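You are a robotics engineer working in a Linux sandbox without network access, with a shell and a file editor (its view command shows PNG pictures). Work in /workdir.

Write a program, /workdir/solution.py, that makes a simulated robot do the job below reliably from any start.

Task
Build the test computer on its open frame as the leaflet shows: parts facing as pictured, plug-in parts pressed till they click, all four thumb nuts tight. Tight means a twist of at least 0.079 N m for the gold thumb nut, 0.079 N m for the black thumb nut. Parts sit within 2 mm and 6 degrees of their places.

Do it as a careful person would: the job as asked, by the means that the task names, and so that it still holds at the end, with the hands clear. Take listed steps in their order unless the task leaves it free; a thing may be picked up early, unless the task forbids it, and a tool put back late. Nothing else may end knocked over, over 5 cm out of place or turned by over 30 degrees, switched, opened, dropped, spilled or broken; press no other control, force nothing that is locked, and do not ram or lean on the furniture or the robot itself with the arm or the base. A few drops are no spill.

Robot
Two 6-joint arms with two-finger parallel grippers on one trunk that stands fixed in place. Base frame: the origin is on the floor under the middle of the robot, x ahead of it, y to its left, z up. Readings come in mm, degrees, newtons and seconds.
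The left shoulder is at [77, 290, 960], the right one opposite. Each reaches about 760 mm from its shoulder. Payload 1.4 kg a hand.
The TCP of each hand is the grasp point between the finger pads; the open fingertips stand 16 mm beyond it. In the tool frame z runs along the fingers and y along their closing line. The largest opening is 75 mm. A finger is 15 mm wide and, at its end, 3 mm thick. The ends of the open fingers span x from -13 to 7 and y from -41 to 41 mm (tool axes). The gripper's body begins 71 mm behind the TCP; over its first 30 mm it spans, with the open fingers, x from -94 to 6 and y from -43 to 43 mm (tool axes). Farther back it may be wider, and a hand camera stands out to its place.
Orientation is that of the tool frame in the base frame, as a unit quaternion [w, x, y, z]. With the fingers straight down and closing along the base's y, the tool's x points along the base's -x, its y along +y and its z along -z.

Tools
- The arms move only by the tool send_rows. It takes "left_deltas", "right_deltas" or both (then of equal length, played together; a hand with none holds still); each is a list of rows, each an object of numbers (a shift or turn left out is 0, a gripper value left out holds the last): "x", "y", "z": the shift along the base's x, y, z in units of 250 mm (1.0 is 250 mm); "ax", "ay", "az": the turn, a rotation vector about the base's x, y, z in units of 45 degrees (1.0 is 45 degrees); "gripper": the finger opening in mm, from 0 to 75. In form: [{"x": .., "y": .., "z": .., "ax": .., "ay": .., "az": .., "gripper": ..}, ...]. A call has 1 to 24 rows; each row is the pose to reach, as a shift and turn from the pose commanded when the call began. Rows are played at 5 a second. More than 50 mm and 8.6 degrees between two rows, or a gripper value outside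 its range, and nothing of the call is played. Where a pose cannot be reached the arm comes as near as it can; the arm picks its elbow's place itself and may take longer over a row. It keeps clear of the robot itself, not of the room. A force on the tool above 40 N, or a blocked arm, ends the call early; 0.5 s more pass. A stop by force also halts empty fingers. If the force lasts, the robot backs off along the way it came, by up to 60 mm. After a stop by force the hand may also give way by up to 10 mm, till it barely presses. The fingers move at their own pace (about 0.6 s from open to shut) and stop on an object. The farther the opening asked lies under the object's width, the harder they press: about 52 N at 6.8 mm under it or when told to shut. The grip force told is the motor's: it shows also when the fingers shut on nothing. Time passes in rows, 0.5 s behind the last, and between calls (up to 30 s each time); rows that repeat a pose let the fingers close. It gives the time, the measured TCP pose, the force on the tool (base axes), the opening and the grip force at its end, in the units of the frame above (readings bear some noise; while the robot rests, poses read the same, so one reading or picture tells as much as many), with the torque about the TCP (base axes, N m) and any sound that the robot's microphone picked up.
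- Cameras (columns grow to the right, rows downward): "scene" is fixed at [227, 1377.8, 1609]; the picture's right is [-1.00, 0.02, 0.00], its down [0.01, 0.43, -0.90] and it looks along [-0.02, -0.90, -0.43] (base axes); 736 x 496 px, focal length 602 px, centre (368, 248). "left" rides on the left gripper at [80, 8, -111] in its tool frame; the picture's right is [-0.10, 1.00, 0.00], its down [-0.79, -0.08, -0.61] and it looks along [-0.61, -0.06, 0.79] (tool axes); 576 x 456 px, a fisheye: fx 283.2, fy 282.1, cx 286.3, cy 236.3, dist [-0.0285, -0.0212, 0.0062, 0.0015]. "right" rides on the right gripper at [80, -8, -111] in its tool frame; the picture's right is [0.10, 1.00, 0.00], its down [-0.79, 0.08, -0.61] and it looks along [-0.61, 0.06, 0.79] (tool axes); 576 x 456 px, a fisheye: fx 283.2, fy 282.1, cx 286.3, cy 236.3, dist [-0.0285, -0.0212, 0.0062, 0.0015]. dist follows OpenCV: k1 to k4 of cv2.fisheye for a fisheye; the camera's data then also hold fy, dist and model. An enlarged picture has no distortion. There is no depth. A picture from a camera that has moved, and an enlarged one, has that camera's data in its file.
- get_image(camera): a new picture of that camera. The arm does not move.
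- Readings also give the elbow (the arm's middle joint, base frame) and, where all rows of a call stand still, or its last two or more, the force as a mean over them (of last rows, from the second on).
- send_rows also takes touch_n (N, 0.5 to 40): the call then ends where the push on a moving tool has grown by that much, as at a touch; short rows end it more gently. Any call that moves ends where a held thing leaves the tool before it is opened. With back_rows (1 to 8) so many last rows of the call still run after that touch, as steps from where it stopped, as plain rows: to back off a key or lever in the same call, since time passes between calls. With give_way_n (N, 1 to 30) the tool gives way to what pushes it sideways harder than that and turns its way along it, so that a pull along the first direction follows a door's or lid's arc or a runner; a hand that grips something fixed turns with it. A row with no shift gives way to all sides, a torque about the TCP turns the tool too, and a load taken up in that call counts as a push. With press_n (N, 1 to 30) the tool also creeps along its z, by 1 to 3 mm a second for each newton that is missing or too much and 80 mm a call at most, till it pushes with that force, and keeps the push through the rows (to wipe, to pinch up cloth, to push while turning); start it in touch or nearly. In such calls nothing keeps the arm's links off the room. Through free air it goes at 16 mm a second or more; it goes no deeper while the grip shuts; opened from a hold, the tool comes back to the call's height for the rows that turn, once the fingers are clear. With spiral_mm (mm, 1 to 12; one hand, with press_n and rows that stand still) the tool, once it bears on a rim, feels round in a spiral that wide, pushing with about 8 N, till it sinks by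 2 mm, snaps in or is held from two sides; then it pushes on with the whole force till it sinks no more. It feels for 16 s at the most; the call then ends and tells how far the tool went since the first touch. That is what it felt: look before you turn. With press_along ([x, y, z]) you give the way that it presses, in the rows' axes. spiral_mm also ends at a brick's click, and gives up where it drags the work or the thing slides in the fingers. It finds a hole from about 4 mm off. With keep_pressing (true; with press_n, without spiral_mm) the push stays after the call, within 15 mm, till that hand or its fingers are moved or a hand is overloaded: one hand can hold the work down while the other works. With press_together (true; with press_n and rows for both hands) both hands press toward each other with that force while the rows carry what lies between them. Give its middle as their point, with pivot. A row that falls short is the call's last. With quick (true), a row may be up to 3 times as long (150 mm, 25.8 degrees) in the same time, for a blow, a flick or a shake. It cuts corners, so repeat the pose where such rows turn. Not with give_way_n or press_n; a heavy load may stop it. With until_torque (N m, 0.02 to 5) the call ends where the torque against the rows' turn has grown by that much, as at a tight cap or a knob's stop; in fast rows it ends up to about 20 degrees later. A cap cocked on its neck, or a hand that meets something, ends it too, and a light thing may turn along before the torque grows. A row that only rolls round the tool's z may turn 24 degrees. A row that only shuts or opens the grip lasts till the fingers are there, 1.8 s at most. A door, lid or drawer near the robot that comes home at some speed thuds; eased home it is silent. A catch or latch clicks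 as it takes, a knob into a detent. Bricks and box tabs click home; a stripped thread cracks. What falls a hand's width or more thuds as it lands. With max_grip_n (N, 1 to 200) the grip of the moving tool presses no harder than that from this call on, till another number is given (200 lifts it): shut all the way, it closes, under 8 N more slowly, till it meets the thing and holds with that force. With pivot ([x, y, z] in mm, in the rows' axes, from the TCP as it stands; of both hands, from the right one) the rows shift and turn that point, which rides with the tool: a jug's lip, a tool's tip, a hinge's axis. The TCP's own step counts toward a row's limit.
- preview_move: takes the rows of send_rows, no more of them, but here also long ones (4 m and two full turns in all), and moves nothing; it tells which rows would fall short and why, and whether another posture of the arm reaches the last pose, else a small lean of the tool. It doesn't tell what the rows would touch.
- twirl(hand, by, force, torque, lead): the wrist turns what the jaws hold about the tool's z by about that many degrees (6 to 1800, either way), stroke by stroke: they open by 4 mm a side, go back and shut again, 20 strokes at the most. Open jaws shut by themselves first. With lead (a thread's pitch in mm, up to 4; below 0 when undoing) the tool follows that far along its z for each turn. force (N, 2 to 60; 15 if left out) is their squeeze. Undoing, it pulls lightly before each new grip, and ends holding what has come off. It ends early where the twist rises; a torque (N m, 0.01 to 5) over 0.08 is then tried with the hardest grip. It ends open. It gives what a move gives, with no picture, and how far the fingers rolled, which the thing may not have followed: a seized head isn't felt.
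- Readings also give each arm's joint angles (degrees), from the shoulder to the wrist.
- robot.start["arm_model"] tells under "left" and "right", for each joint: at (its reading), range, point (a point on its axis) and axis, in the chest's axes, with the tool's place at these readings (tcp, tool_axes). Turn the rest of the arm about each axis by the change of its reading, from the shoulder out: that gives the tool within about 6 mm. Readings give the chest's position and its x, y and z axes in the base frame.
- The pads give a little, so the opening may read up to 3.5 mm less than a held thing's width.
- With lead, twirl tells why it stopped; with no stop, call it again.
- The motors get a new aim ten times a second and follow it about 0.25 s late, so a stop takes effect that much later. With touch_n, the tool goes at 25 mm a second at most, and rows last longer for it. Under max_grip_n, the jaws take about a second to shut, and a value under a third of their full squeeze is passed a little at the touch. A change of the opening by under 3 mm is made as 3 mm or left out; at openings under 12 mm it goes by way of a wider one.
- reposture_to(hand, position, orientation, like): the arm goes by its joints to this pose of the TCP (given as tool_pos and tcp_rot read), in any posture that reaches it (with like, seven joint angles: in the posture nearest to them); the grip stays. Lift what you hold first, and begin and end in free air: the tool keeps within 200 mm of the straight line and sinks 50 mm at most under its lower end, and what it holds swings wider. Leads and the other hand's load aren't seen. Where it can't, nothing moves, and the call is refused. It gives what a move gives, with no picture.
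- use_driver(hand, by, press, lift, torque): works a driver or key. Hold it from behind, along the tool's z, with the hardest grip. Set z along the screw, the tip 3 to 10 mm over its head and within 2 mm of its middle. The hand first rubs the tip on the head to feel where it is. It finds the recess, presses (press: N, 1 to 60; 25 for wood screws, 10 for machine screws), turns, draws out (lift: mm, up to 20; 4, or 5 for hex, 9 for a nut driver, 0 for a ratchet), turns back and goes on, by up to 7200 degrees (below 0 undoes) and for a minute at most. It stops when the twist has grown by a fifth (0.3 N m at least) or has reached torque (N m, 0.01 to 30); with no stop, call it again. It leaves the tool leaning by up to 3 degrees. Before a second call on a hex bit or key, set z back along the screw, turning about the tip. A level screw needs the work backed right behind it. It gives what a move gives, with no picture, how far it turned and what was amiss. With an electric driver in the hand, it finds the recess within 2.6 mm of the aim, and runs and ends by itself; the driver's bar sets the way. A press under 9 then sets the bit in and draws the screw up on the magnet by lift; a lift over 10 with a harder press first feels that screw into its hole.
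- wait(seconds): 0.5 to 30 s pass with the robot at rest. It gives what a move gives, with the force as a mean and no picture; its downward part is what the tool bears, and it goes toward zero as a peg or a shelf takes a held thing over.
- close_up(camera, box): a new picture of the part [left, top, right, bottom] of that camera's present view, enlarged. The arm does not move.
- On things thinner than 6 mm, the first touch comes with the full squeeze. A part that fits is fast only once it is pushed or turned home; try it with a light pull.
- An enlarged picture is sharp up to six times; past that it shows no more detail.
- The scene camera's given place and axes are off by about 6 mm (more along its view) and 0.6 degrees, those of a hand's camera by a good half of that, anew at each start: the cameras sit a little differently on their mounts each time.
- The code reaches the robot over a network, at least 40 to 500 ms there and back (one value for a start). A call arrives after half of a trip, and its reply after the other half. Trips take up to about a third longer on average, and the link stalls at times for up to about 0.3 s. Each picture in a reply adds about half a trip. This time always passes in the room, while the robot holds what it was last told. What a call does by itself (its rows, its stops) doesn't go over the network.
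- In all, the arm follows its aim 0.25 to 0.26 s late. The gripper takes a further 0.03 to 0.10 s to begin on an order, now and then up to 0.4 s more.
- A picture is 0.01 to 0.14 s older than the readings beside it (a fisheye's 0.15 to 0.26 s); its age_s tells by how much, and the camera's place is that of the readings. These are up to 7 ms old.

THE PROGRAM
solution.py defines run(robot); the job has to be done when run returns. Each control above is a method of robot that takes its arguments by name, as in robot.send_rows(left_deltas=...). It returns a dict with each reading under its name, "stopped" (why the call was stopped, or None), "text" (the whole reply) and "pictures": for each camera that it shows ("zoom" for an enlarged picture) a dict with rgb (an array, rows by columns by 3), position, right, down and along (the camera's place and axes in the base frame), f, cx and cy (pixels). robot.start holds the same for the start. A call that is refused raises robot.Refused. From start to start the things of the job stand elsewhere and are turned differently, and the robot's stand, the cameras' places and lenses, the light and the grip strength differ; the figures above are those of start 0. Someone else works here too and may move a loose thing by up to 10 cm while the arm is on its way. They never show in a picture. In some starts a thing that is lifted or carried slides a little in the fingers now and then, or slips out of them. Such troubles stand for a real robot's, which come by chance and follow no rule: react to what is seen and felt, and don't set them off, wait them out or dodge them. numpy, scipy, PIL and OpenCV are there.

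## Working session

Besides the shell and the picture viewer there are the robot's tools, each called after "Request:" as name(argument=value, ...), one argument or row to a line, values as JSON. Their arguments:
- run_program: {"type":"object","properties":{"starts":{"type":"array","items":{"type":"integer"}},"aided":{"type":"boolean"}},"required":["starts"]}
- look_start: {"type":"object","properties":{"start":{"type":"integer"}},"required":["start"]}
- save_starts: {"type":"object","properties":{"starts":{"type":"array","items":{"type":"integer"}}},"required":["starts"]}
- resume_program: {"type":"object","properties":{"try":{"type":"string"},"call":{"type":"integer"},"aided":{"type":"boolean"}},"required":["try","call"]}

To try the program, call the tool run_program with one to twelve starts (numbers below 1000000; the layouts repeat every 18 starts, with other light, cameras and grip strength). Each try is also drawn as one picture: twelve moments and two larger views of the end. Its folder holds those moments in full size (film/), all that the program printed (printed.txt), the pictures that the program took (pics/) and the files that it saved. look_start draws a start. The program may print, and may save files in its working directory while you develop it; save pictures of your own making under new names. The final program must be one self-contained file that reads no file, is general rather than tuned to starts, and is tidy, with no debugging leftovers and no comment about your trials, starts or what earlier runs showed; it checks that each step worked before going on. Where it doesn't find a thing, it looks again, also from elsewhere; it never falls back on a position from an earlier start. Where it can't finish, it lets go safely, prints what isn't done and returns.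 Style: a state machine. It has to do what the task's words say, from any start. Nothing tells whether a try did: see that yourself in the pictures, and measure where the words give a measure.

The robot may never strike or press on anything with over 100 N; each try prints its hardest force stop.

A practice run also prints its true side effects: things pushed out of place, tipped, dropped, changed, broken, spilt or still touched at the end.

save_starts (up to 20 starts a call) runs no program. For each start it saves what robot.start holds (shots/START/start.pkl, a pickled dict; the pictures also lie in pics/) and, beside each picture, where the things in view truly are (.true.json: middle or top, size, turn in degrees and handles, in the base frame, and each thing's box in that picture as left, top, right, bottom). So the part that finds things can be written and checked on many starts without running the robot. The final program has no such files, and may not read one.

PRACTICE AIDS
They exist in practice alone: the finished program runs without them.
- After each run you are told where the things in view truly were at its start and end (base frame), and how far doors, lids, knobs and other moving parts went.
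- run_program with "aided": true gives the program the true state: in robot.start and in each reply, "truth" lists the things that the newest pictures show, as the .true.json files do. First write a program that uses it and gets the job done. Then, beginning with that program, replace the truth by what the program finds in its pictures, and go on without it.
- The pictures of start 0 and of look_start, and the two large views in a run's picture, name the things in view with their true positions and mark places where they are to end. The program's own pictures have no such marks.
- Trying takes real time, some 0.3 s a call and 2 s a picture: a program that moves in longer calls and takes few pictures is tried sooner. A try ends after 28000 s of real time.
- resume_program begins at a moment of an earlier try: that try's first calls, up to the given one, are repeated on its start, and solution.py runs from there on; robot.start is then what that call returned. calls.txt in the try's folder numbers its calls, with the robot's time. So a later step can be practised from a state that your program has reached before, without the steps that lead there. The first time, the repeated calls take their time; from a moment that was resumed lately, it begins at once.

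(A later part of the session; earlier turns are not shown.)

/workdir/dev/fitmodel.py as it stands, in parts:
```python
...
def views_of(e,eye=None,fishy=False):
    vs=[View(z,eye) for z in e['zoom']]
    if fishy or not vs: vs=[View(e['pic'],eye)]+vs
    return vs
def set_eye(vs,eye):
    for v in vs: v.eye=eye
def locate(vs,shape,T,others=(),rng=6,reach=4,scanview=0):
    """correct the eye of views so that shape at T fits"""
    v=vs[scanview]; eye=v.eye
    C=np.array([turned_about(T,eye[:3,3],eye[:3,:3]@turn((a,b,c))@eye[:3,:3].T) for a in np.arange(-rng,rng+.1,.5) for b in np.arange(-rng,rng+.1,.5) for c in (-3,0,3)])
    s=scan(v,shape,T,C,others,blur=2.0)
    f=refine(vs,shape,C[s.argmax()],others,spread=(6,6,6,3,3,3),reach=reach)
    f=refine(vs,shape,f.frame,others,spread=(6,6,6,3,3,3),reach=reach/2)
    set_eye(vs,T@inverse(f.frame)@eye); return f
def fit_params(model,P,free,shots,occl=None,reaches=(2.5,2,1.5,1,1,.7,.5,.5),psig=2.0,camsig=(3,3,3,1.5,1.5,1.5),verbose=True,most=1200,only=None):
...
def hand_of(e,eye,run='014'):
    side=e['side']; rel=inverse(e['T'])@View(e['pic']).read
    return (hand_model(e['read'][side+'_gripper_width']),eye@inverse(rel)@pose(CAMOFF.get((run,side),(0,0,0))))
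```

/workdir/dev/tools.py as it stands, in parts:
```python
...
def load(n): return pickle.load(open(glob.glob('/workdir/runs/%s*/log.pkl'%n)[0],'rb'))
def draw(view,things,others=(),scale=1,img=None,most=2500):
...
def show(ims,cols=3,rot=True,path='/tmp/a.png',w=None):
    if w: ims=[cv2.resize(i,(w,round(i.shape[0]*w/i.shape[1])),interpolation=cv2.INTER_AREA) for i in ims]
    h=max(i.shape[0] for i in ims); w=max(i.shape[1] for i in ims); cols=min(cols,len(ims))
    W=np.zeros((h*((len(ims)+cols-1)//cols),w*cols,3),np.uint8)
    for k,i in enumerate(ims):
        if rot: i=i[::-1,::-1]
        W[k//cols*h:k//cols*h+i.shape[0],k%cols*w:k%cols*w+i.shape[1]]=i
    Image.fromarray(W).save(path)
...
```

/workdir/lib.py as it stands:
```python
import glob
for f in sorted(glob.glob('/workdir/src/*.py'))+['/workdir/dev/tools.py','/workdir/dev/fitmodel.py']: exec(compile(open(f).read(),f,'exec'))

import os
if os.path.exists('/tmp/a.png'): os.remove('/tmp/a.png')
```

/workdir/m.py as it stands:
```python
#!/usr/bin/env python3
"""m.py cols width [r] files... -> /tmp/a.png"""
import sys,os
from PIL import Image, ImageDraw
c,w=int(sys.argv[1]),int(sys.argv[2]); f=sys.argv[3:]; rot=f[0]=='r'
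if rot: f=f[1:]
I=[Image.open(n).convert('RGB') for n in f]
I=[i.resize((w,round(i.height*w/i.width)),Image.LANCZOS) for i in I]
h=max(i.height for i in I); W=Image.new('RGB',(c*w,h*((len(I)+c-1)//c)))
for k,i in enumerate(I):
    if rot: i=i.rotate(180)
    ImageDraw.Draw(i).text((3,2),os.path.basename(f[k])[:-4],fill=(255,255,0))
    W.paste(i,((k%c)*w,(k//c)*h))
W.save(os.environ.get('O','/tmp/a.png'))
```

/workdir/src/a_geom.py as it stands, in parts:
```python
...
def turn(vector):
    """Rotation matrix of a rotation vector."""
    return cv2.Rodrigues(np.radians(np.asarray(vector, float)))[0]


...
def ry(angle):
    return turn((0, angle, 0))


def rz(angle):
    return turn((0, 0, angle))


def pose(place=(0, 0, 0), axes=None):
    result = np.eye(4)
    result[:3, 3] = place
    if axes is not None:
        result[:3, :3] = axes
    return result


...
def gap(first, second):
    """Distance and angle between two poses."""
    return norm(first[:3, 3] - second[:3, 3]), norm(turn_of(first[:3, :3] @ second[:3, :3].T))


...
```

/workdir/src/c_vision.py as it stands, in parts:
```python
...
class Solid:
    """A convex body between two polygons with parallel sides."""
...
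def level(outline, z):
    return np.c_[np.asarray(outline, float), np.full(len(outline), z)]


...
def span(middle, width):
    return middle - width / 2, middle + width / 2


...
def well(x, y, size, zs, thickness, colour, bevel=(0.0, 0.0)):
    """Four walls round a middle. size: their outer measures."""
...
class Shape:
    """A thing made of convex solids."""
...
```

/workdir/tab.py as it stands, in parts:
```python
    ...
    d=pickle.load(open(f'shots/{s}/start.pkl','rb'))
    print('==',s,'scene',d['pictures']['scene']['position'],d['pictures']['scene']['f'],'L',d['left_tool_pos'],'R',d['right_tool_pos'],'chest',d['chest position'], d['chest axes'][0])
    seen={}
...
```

View /tmp/b.png

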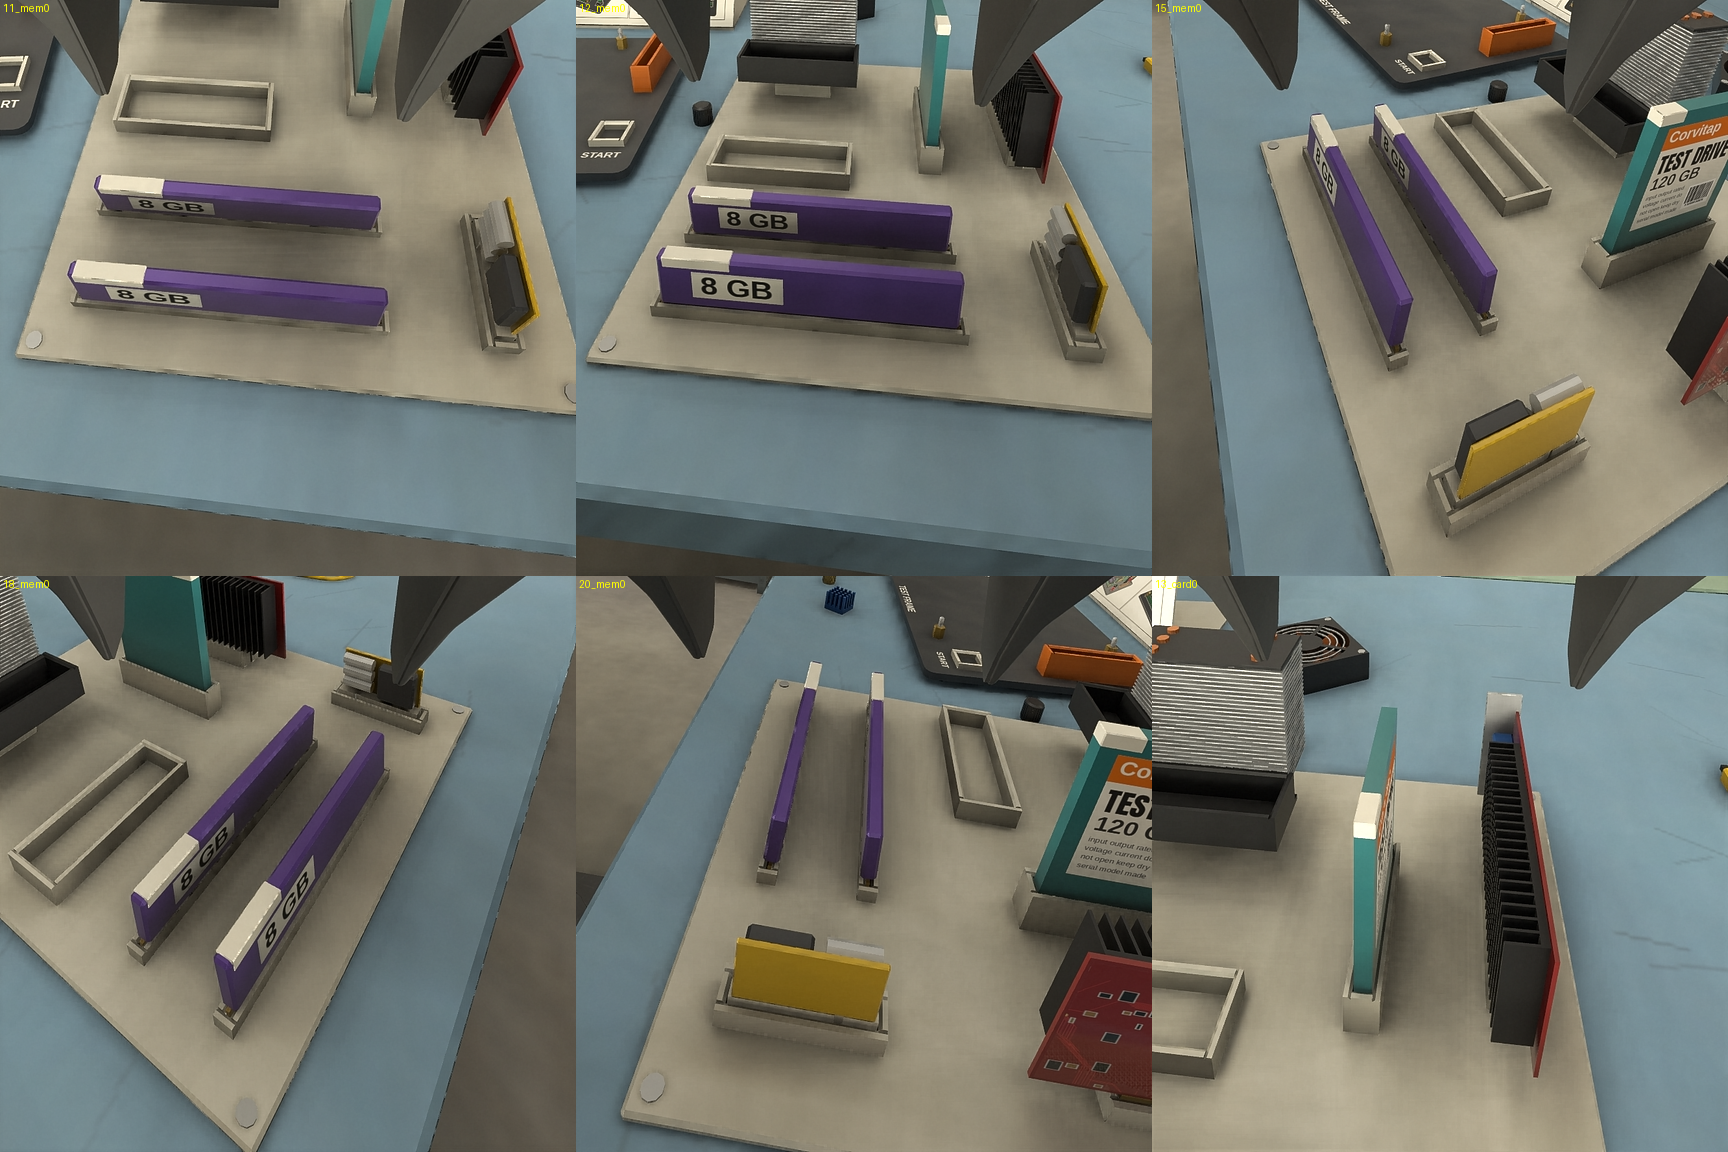

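```bash
cd /workdir && O=/tmp/b.png ./m.py 4 432 r /tmp/s014/2{0,1,2,3}_card{0,1,2}.png
```

```text
(no output)
```

View /tmp/b.png

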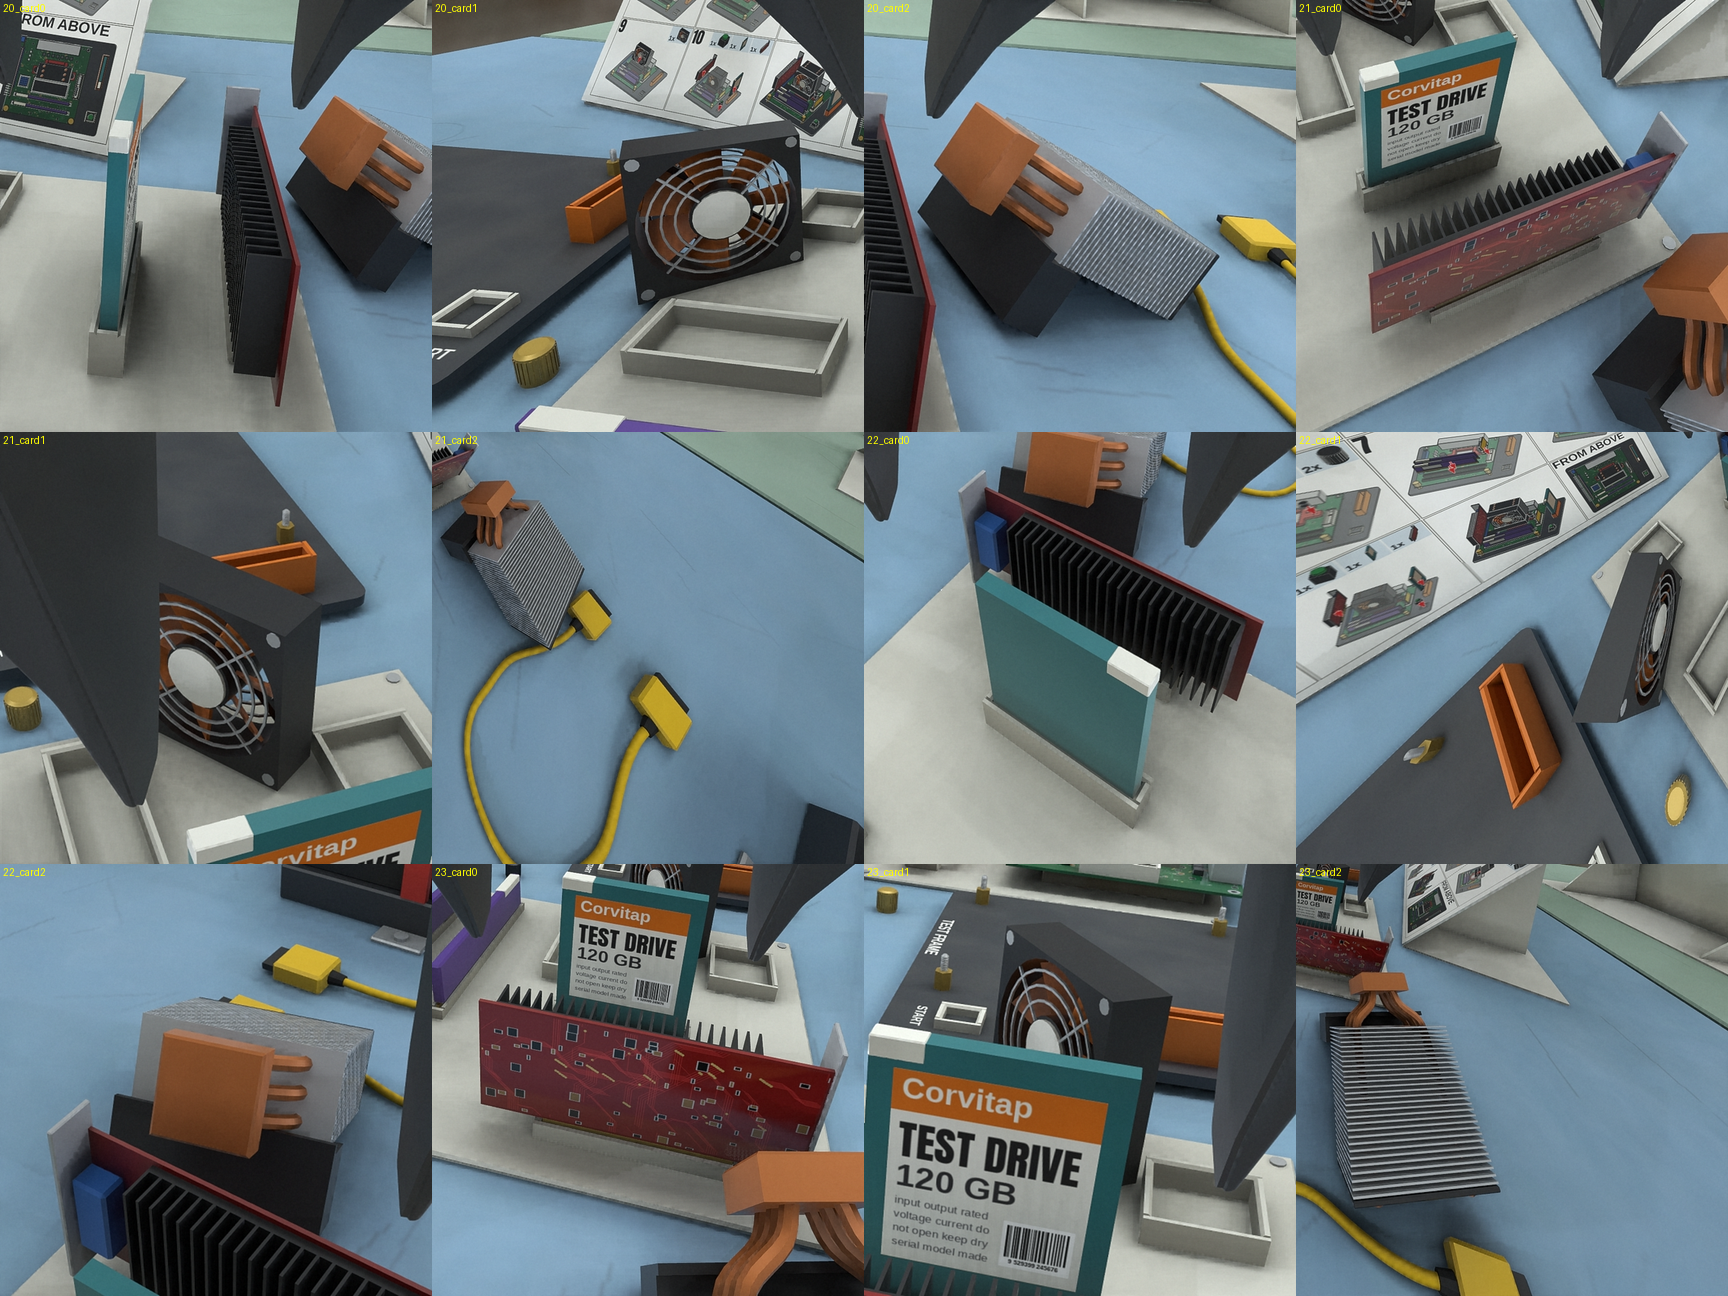

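```bash
cd /workdir && O=/tmp/c.png ./m.py 2 576 r /tmp/s012/{14,17}_cooler0.png /tmp/s012/{16,19}_card0.png
```

```text
(no output)
```

View /tmp/c.png

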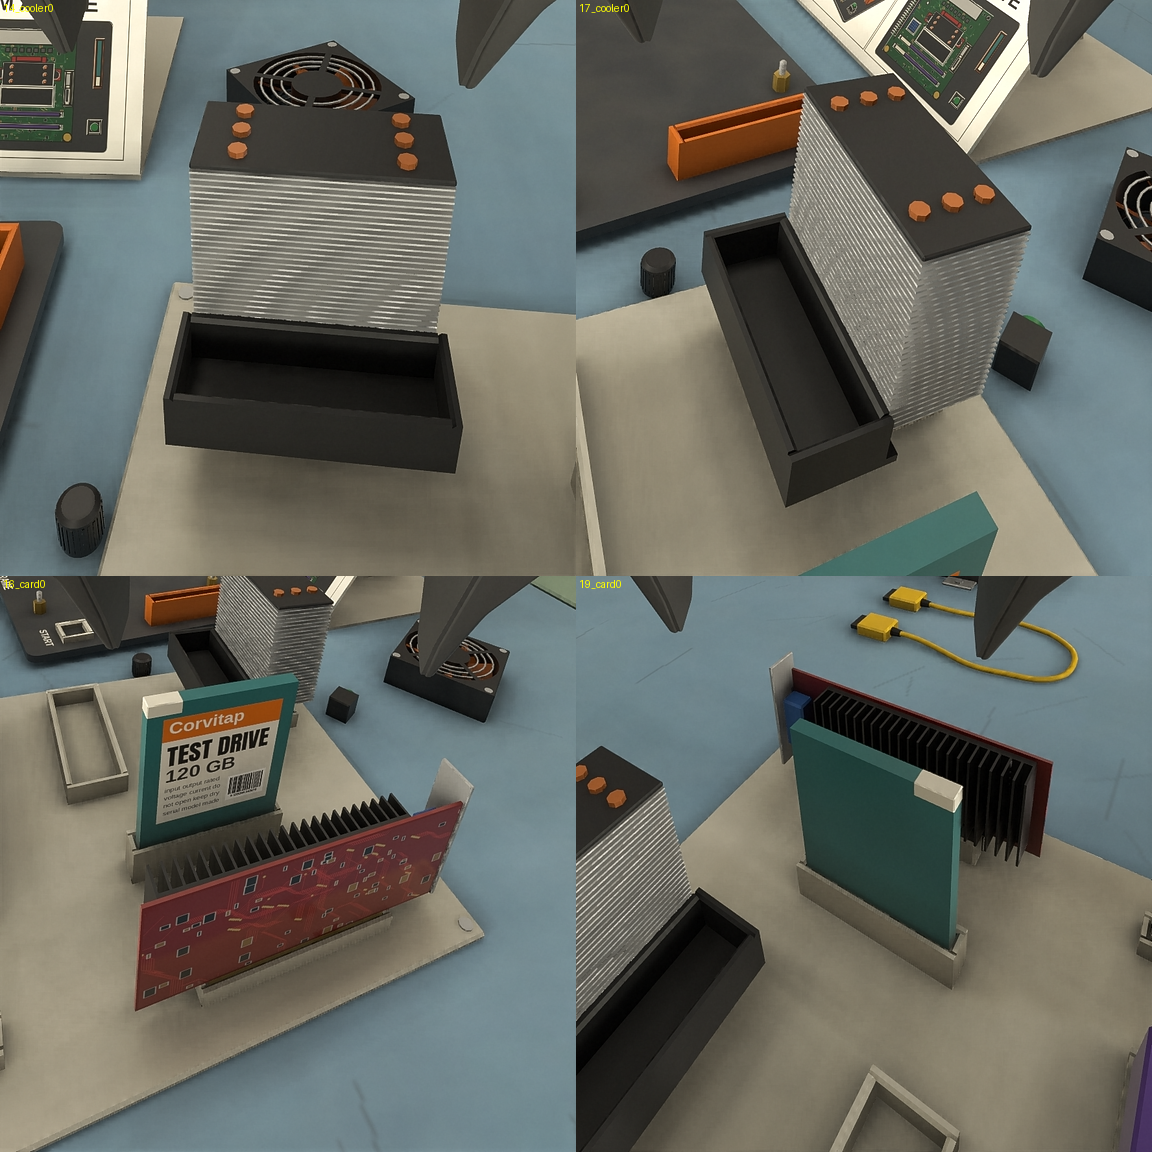

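```bash
cd /workdir && cat > dev/m_trayb.py <<'EOF'
exec(open('lib.py').read())
st,L=load('012'); E=[L[i] for i in (11,12,13,14,15,16,17,18,19,20)]
st,L2=load('014'); E2=[L2[i] for i in (17,18,19,20,21,22,23)]
for e in E:
    w=e['read']['right_tcp_rot']; e['T']=pose(e['read']['right_tool_pos'],Rotation.from_quat(list(w[1:])+[w[0]]).as_matrix())
TRAY=(150,148,134); PURPLE=(98,66,150); TEAL=(75,135,135); YELLOW=(195,160,50); COPPER=(175,110,70); SNOW=(200,200,185); CARD=(125,50,52)
def memory(g):
    t=g['mt']/2; c=g['mc']; l=g['ml']/2
    sec=[(-t,g['m0']),(t,g['m0']),(t,g['m1']-c),(t-c,g['m1']),(c-t,g['m1']),(-t,g['m1']-c)]
    return Shape([Solid(*(level(sec,y)[:,[0,2,1]] for y in (-l,l)),PURPLE),box((-.7,.7),(-66.5,66.5),(0,g['m0']),BRASS),
       box(span(0,g['mwt']),(g['mw0'],g['mw1']),(g['mwz'],g['mwh']),SNOW),box(span(0,g['mt']+.1),(g['ml0'],g['ml1']),(g['mlz'],g['mlh']),SNOW)])
def power(g):
    S=[box((-25,25),span(0,g['pw']),(0,g['ph']),WHITE),box(span(0,g['pl']),(g['py0'],g['py1']),(g['pz0'],g['pz1']),YELLOW),box((g['pb0'],g['pb1']),(g['py1'],g['pby']),(g['pbz'],g['pbh']),GREY)]
    for k in range(3): S+=[rod(-(g['pcz']+k*g['pcp']),g['pcy'],g['pcd'],(g['pc0'],g['pc1']),SILVER,pose(axes=ry(90)),sides=10)]
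    return Shape(S)
def drive(g):
    return Shape([box((-35,35),span(0,g['dt']),(0,g['dh']),TEAL),box((g['dw0'],g['dw1']),span(0,g['dwt']),(g['dwz'],g['dwh']),SNOW),
      box(span(0,g['dl']),(-g['dt']/2-.05,0),(g['dl0'],g['dl1']),(200,200,195)),box(span(0,g['dl']),(-g['dt']/2-.05,0),(g['dl1'],g['dl2']),(230,135,60))])
def card(g):
    S=[box((g['c0'],g['c1']),(-.8,.8),(g['cz'],g['ch']),CARD),box(span(0,85),(-.8,.8),(0,g['cz']),BRASS),box((g['cs0'],g['cs1']),(.8,g['csy']),(g['csz'],g['csh']),BLACK),
       box((g['c1'],g['c1']+1),(g['cb0'],g['cb1']),(g['cbz'],g['cbh']),SILVER),box((g['cp0'],g['cp1']),(.8,g['cpy']),(g['cpz'],g['cph']),BLUE)]
    return Shape(S)
def cooler(g):
    S=[box(span(0,g['kb']),span(0,g['kb']),(0,g['kbh']),COPPER),box((g['kf0'],g['kf1']),span(0,g['kfw']),(g['kfz'],g['kfh']),(135,137,137)),box((g['kf0'],g['kf1']),span(0,g['kfw']),(g['kfh'],g['kth']),GREY),
       *well(g['kcx'],0,(g['kcl'],g['kcw']),(g['kcz'],g['kch']),3,BLACK,BEVEL),box(span(g['kcx'],g['kcl']),span(0,g['kcw']),(g['kcz'],g['kcf']),BLACK)]
    for s in (1,-1):
        for k in (-1,0,1): S+=[rod(g['kpx']+k*g['kpp'],s*g['kpy'],g['kpd'],(g['kth'],g['kph']),COPPER,sides=8,start=22.5)]
    return Shape(S)
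def tray(g):
    S=[box((g['t0'],g['t1']),(g['ta'],g['tb']),(0,4),TRAY)]
    for n,B in (('h1',0),('h2',0),('hp',0),('hd',0),('hc',0),('hf',0),('hk',0)):
        S+=well(g[n+'x'],g[n+'y'],(g[n+'l'],g[n+'w']),(4,g[n+'h']),g['ht'],TRAY,BEVEL)
    return Shape(S)
P=dict(mt=7,mc=1.2,ml=131,m0=6,m1=32.5,mwt=7.4,mw0=35,mw1=64,mwz=29,mwh=33,ml0=15,ml1=52,mlz=12,mlh=24,
 pw=8.4,ph=10,pl=49,py0=-4.5,py1=-3,pz0=10,pz1=38,pb0=-23,pb1=1,pby=4,pbz=13,pbh=36,pcz=17,pcp=8,pcy=1,pcd=7,pc0=4,pc1=23,
 dt=7,dh=99.6,dw0=-35.2,dw1=-20,dwt=7.3,dwz=94,dwh=100,dl=58,dl0=28,dl1=78,dl2=92,
 c0=-72,c1=71,cz=9,ch=66,cs0=-66,cs1=50,csy=15,csz=16,csh=62,cb0=-1,cb1=18,cbz=8,cbh=78,cp0=55,cp1=69,cpy=12,cpz=35,cph=60,
 kb=37,kbh=13,kf0=-18,kf1=18,kfw=76,kfz=35,kfh=102,kth=104,kcx=-34,kcl=32,kcw=87,kcz=30,kch=52,kcf=33,kpx=0,kpp=11,kpy=24,kpd=6.5,kph=106,
 t0=-194,t1=88,ta=-650,tb=-425,ht=3,h1x=-165,h1y=-505,h1l=9,h1w=140,h1h=10,h2x=-125,h2y=-505,h2l=9,h2w=140,h2h=10,hpx=-145,hpy=-622,hpl=58,hpw=16,hph=13,hdx=-20,hdy=-568,hdl=78,hdw=15,hdh=24,
 hcx=0,hcy=-633,hcl=93,hcw=9,hch=12,hfx=-63,hfy=-475,hfl=33,hfw=88,hfh=16,hkx=50,hky=-475,hkl=45,hkw=45,hkh=14)
def poses(P,pre,**kw):
    for n,v in kw.items():
        for k,x in zip('xyzabc',tuple(v)+(0,0,0)): P[pre+n+'_'+k]=x
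base=dict(m1=(-165,-505,744),m2=(-125,-505,744),p=(-145,-622,744),d=(-20,-568,744),c=(0,-633,744))
poses(P,'A',k=(50,-475,744),**base); poses(P,'B',**base)
if os.path.exists('dev/trayb.pkl'): P.update(pickle.load(open('dev/trayb.pkl','rb'))[0])
def at(g,n,o): return pose(np.array([g[n+'_'+k] for k in 'xyz'])+o,turn([g[n+'_'+k] for k in 'abc']))
def model(g):
    M,W,D,C,K,T=memory(g),power(g),drive(g),card(g),cooler(g),tray(g); out=[]
    for pre,o in (('A',(565,295,0)),('B',(515,395,0))):
        out+=[(M,at(g,pre+'m1',o)),(M,at(g,pre+'m2',o)),(W,at(g,pre+'p',o)),(D,at(g,pre+'d',o)),(C,at(g,pre+'c',o)),(T,pose(np.array(o)+(0,0,740)))]
    return out+[(K,at(g,'Ak',(565,295,0)))]
EE=E+E2
only=lambda si:[0,1,2,3,4,5,12] if si<len(E) else [6,7,8,9,10,11]
shots=[views_of(e,fishy=True) for e in EE]
occ=lambda si:[hand_of(EE[si],shots[si][0].eye,'012' if si<len(E) else '014')]
def over(l): M=model(P); show([draw(shots[i][j],[M[k] for k in only(i)],occ(i)) for i,j in l])
if os.path.exists('dev/trayb.pkl'):
    for vs,eye in zip(shots,pickle.load(open('dev/trayb.pkl','rb'))[1]): set_eye(vs,eye)
def save(): pickle.dump((P,[vs[0].eye for vs in shots]),open('dev/trayb.pkl','wb'))
EOF
cat > /tmp/t.py <<'EOF'
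exec(open('dev/m_trayb.py').read())
M=model(P)
for si,vs in enumerate(shots):
    S=Shape([Solid(s.corners[:len(s.corners)//2],s.corners[len(s.corners)//2:],s.colour,T) for k in only(si)[:4] for sh,T in [M[k]] for s in sh.solids])
    f=locate(vs,S,np.eye(4),occ(si)); print(si,round(f.support,2),np.round(gap(vs[0].eye,vs[0].read),1))
save()
over([(1,1),(4,1),(5,1),(6,1),(8,1),(9,1)])
EOF
python3 /tmp/t.py
```

```text
0 0.62 [6.2 4.4]
1 0.58 [4.7 5. ]
2 0.61 [5.8 5.6]
3 0.82 [14.3  5.7]
4 0.6 [5.6 5.7]
5 0.67 [12.6  5.5]
6 0.63 [11.9  5.7]
7 0.58 [11.2  5.3]
8 0.64 [11.4  5.9]
9 0.61 [10.   6.2]
10 0.56 [11.3  3. ]
11 0.56 [18.5  6.6]
12 0.5 [20.4  5.3]
13 0.67 [13.5  3.4]
14 0.65 [14.8  4.4]
15 0.63 [13.7  4.3]
16 0.58 [19.9  5.1]
```

View /tmp/a.png

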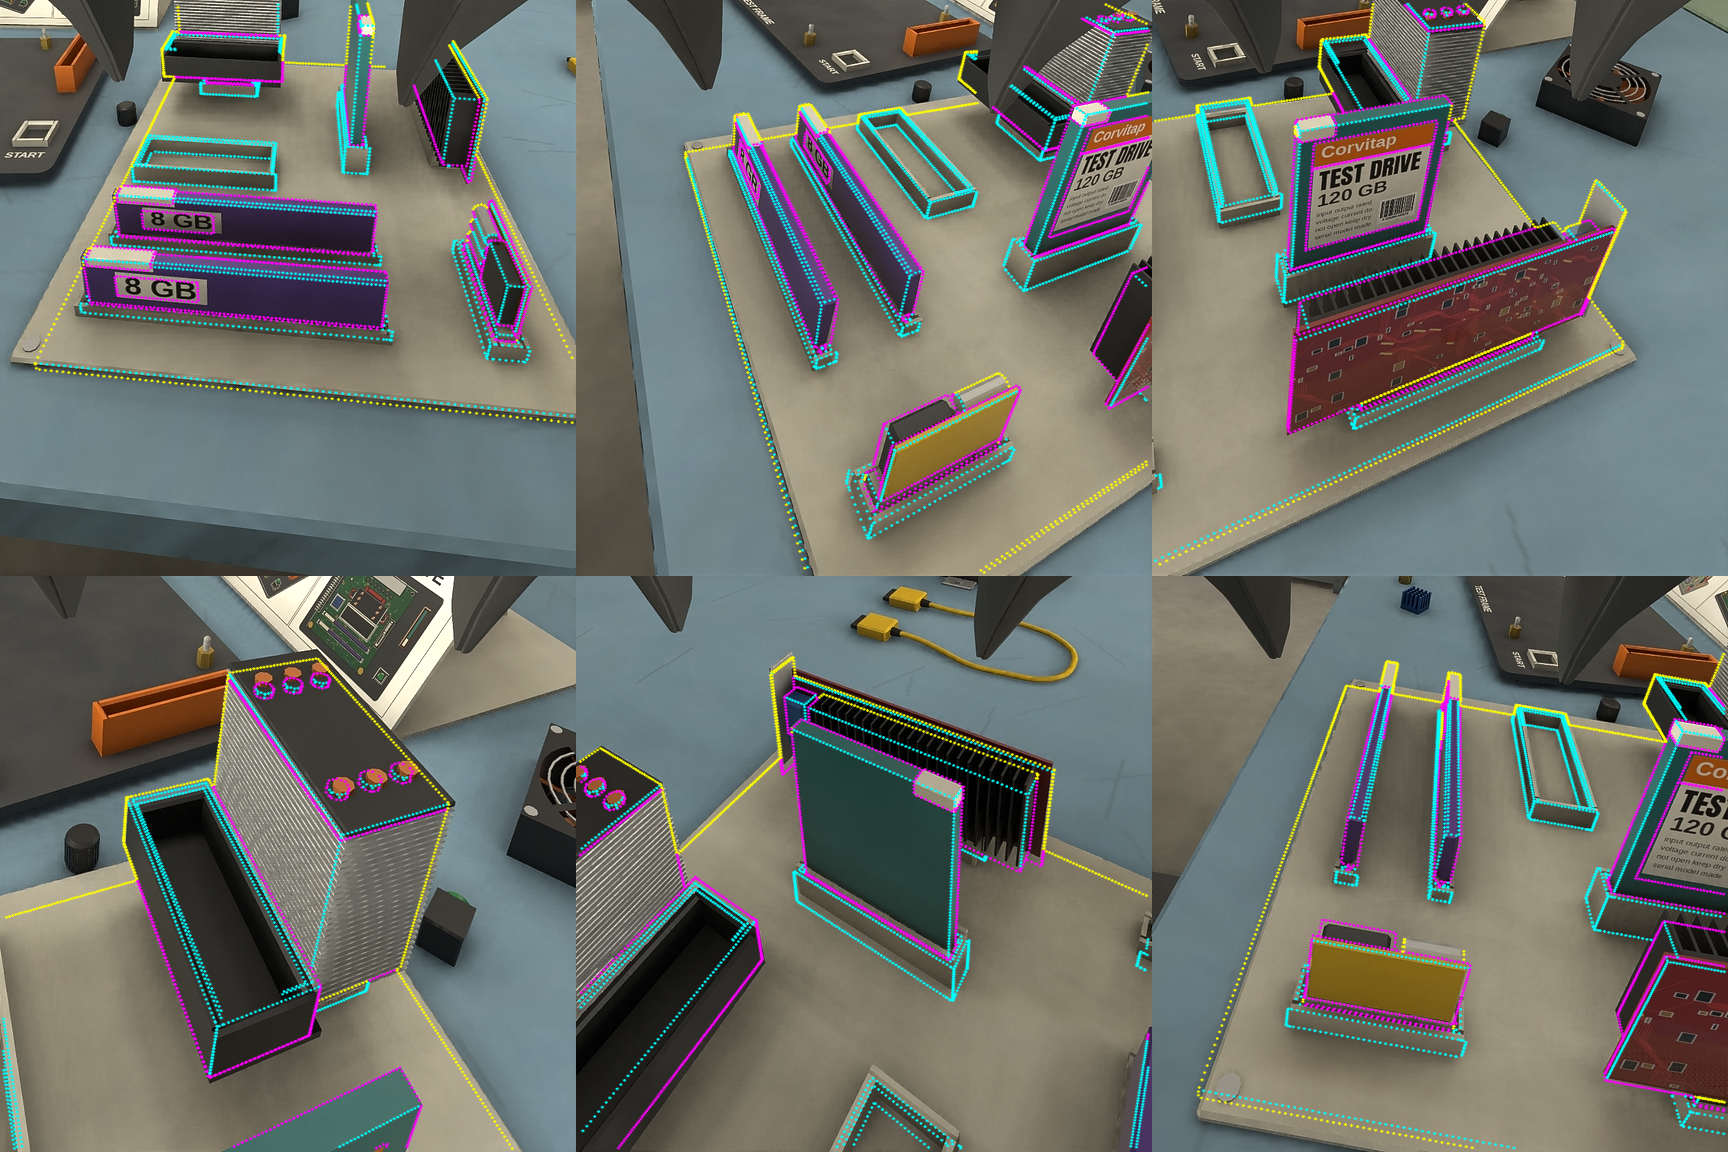

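```bash
cd /workdir && cat > /tmp/t.py <<'EOF'
exec(open('dev/m_trayb.py').read())
P.update(t0=-197,ta=-655,tb=-420,t1=92)
fixed=[k for k in P if k.endswith('_z') or k.endswith('_c')]+['Am1_y','Ad_x','Ad_y','Bd_x','Bd_y','Ap_x','Bp_x','Ac_x','Bc_x','Ak_a','Ak_b','Ap_a','Ap_b','Bp_a','Bp_b','Am1_a','Am2_a','Bm1_a','Bm2_a','Ad_b','Bd_b','Ac_b','Bc_b','Ak_x']
P=fit_params(model,P,[],shots,occ,reaches=(5,3),most=200,only=only)
P=fit_params(model,P,[k for k in P if k not in fixed],shots,occ,reaches=(4,3,2,2,1.5,1,.7),most=300,only=only)
save()
over([(1,1),(4,1),(5,1),(6,1),(8,1),(12,3)])
EOF
time python3 /tmp/t.py
```

```text
support 0.67 rms px 1.55

support 0.72 rms px 0.56
mt=6.98, mc=-0.00, ml=129.12, m0=8.57, m1=32.16, mwt=7.34, mw0=33.24, mw1=63.12, mwz=28.54, mwh=33.35, ml0=10.12, ml1=50.35, mlz=12.34, mlh=26.72, pw=10.71, ph=10.16, pl=47.60, py0=-4.79, py1=-2.79, pz0=11.26, pz1=37.84, pb0=-21.28, pb1=3.97, pby=3.24, pbz=11.58, pbh=36.76, pcz=13.92, pcp=9.48, pcy=-1.00, pcd=7.27(±0.2), pc0=4.20, pc1=22.72, dt=7.05, dh=100.24, dw0=-35.32, dw1=-20.11, dwt=7.64, dwz=94.44, dwh=100.29, dl=56.41, dl0=31.68, dl1=79.77, dl2=92.21, c0=-71.97, c1=70.31, cz=9.69(±0.2), ch=68.09, cs0=-66.03, cs1=43.45, csy=15.80, csz=16.51, csh=66.12, cb0=-1.46, cb1=16.94, cbz=10.01(±0.2), cbh=77.62, cp0=57.11, cp1=70.11, cpy=12.16, cpz=33.95(±0.6), cph=53.02, kb=37.00(±2.0), kbh=13.00(±2.0), kf0=-17.83, kf1=17.93, kfw=79.77, kfz=36.55(±0.3), kfh=104.22, kth=105.81, kcx=-33.95, kcl=31.56, kcw=86.45, kcz=26.34, kch=46.34, kcf=33.00(±2.0), kpx=0.35, kpp=11.03, kpy=26.02, kpd=6.61, kph=108.20, t0=-192.74, t1=89.40, ta=-654.57, tb=-415.24, ht=1.33, h1x=-166.63, h1y=-505.70, h1l=7.46(±0.2), h1w=137.89(±0.2), h1h=12.68(±0.2), h2x=-124.46, h2y=-504.88, h2l=7.37, h2w=139.67(±0.2), h2h=12.24, hpx=-145.20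, hpy=-621.16, hpl=57.09(±0.2), hpw=13.34, hph=13.17, hdx=-19.96, hdy=-568.11, hdl=77.05(±0.3), hdw=13.56, hdh=26.70, hcx=0.50(±0.6), hcy=-630.47(±0.5), hcl=92.75(±1.2), hcw=6.81(±1.1), hch=11.87(±0.2), hfx=-63.78, hfy=-475.15, hfl=30.43, hfw=86.80, hfh=15.59, hkx=49.35, hky=-475.64(±0.2), hkl=42.56(±0.2), hkw=42.42(±0.3), hkh=14.70(±0.2), Ak_y=-474.93, Am1_x=-167.17, Am1_b=3.42(±0.2), Am2_x=-124.14, Am2_y=-505.00, Am2_b=-3.19(±0.2), Ap_y=-621.22, Ad_a=0.05, Ac_y=-632.17, Ac_a=-0.26, Bm1_x=-167.26, Bm1_y=-505.02, Bm1_b=3.44, Bm2_x=-124.23, Bm2_y=-505.13, Bm2_b=-3.10, Bp_y=-621.28, Bd_a=0.14, Bc_y=-632.13, Bc_a=0.08
real	0m56.704s
user	1m3.393s
sys	0m1.035s
```

View /tmp/a.png

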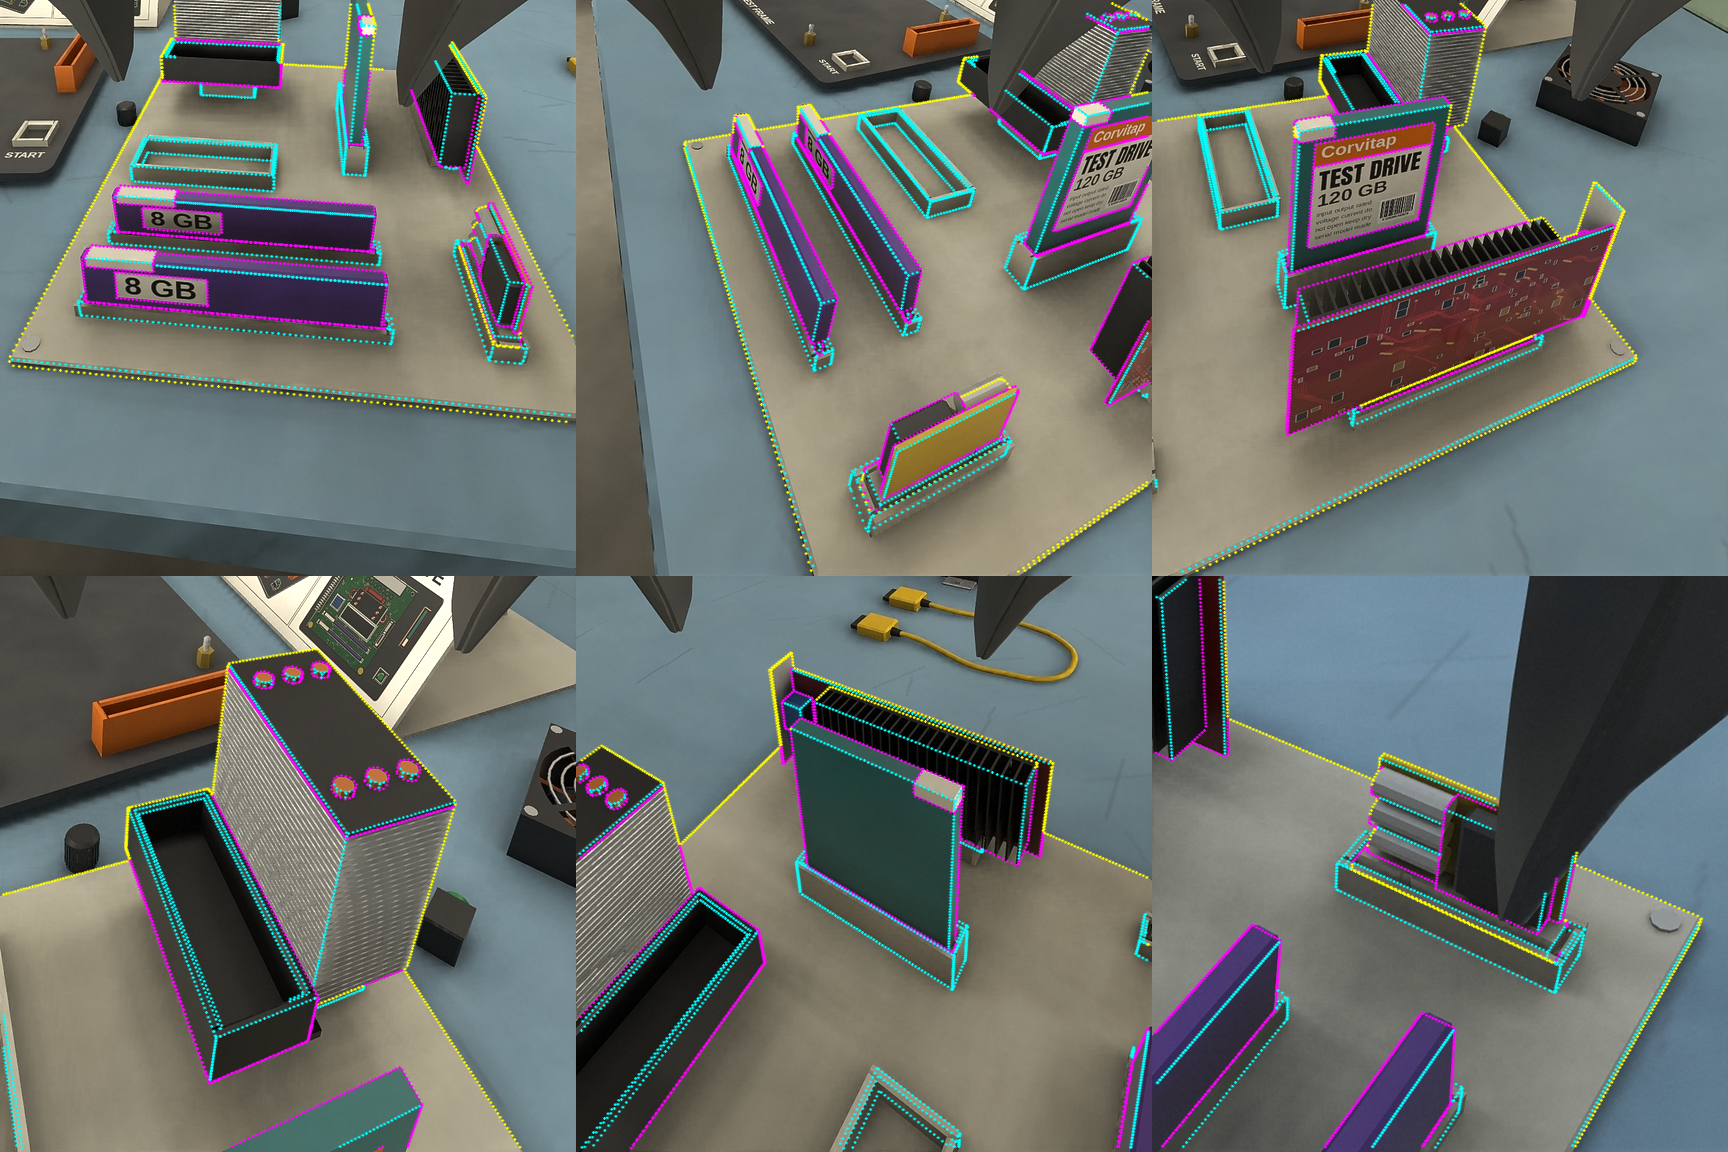

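```bash
cd /workdir && cat > /tmp/t.py <<'EOF'
src=open('dev/m_trayb.py').read()
src=src.replace("EE=E+E2","""
def fan(g):
    S=[box((-12.5,12.5),(-40,40),(0,80),BLACK)]
    F=pose((-12.5,0,40),ry(-90))
    S+=[rod(0,0,g['fhub'],(0,g['fhh']),SILVER,F)]+[rod(a*g['fs'],b*g['fs'],g['fsd'],(0,g['fsh']),SILVER,F,sides=10) for a in (1,-1) for b in (1,-1)]
    S+=[rod(0,0,74,(0,.02),None,F,sharp=False)]
    return Shape(S)
P.update(fhub=24,fhh=1,fs=35,fsd=6,fsh=.5)
poses(P,'B',k=(0,0,0),f=(0,0,0))
m0=model
def model(g): return m0(g)+[(cooler(g),at(g,'Bk',(577,-315,767))@pose(axes=rz(15+90)@ry(-118))@pose((16,0,-53))),(fan(g),at(g,'Bf',(507,-39,744))@pose(axes=rz(-54+90)))]
EE=E+E2""").replace("[6,7,8,9,10,11]","[6,7,8,9,10,11,13,14]")
exec(src)
P.update(mc=1.3,m1=33,ml=130,ht=3,pw=8.4,pb1=1,pcz=17,pcp=8,pcy=0.5,pcd=7)
for n in ('h1','h2','hp','hd','hc','hf','hk'): pass
over([(13,3),(15,3),(16,3),(13,2),(14,2),(16,2)])
EOF
time python3 /tmp/t.py
```

```text
real	0m2.283s
user	0m2.410s
sys	0m0.300s
```

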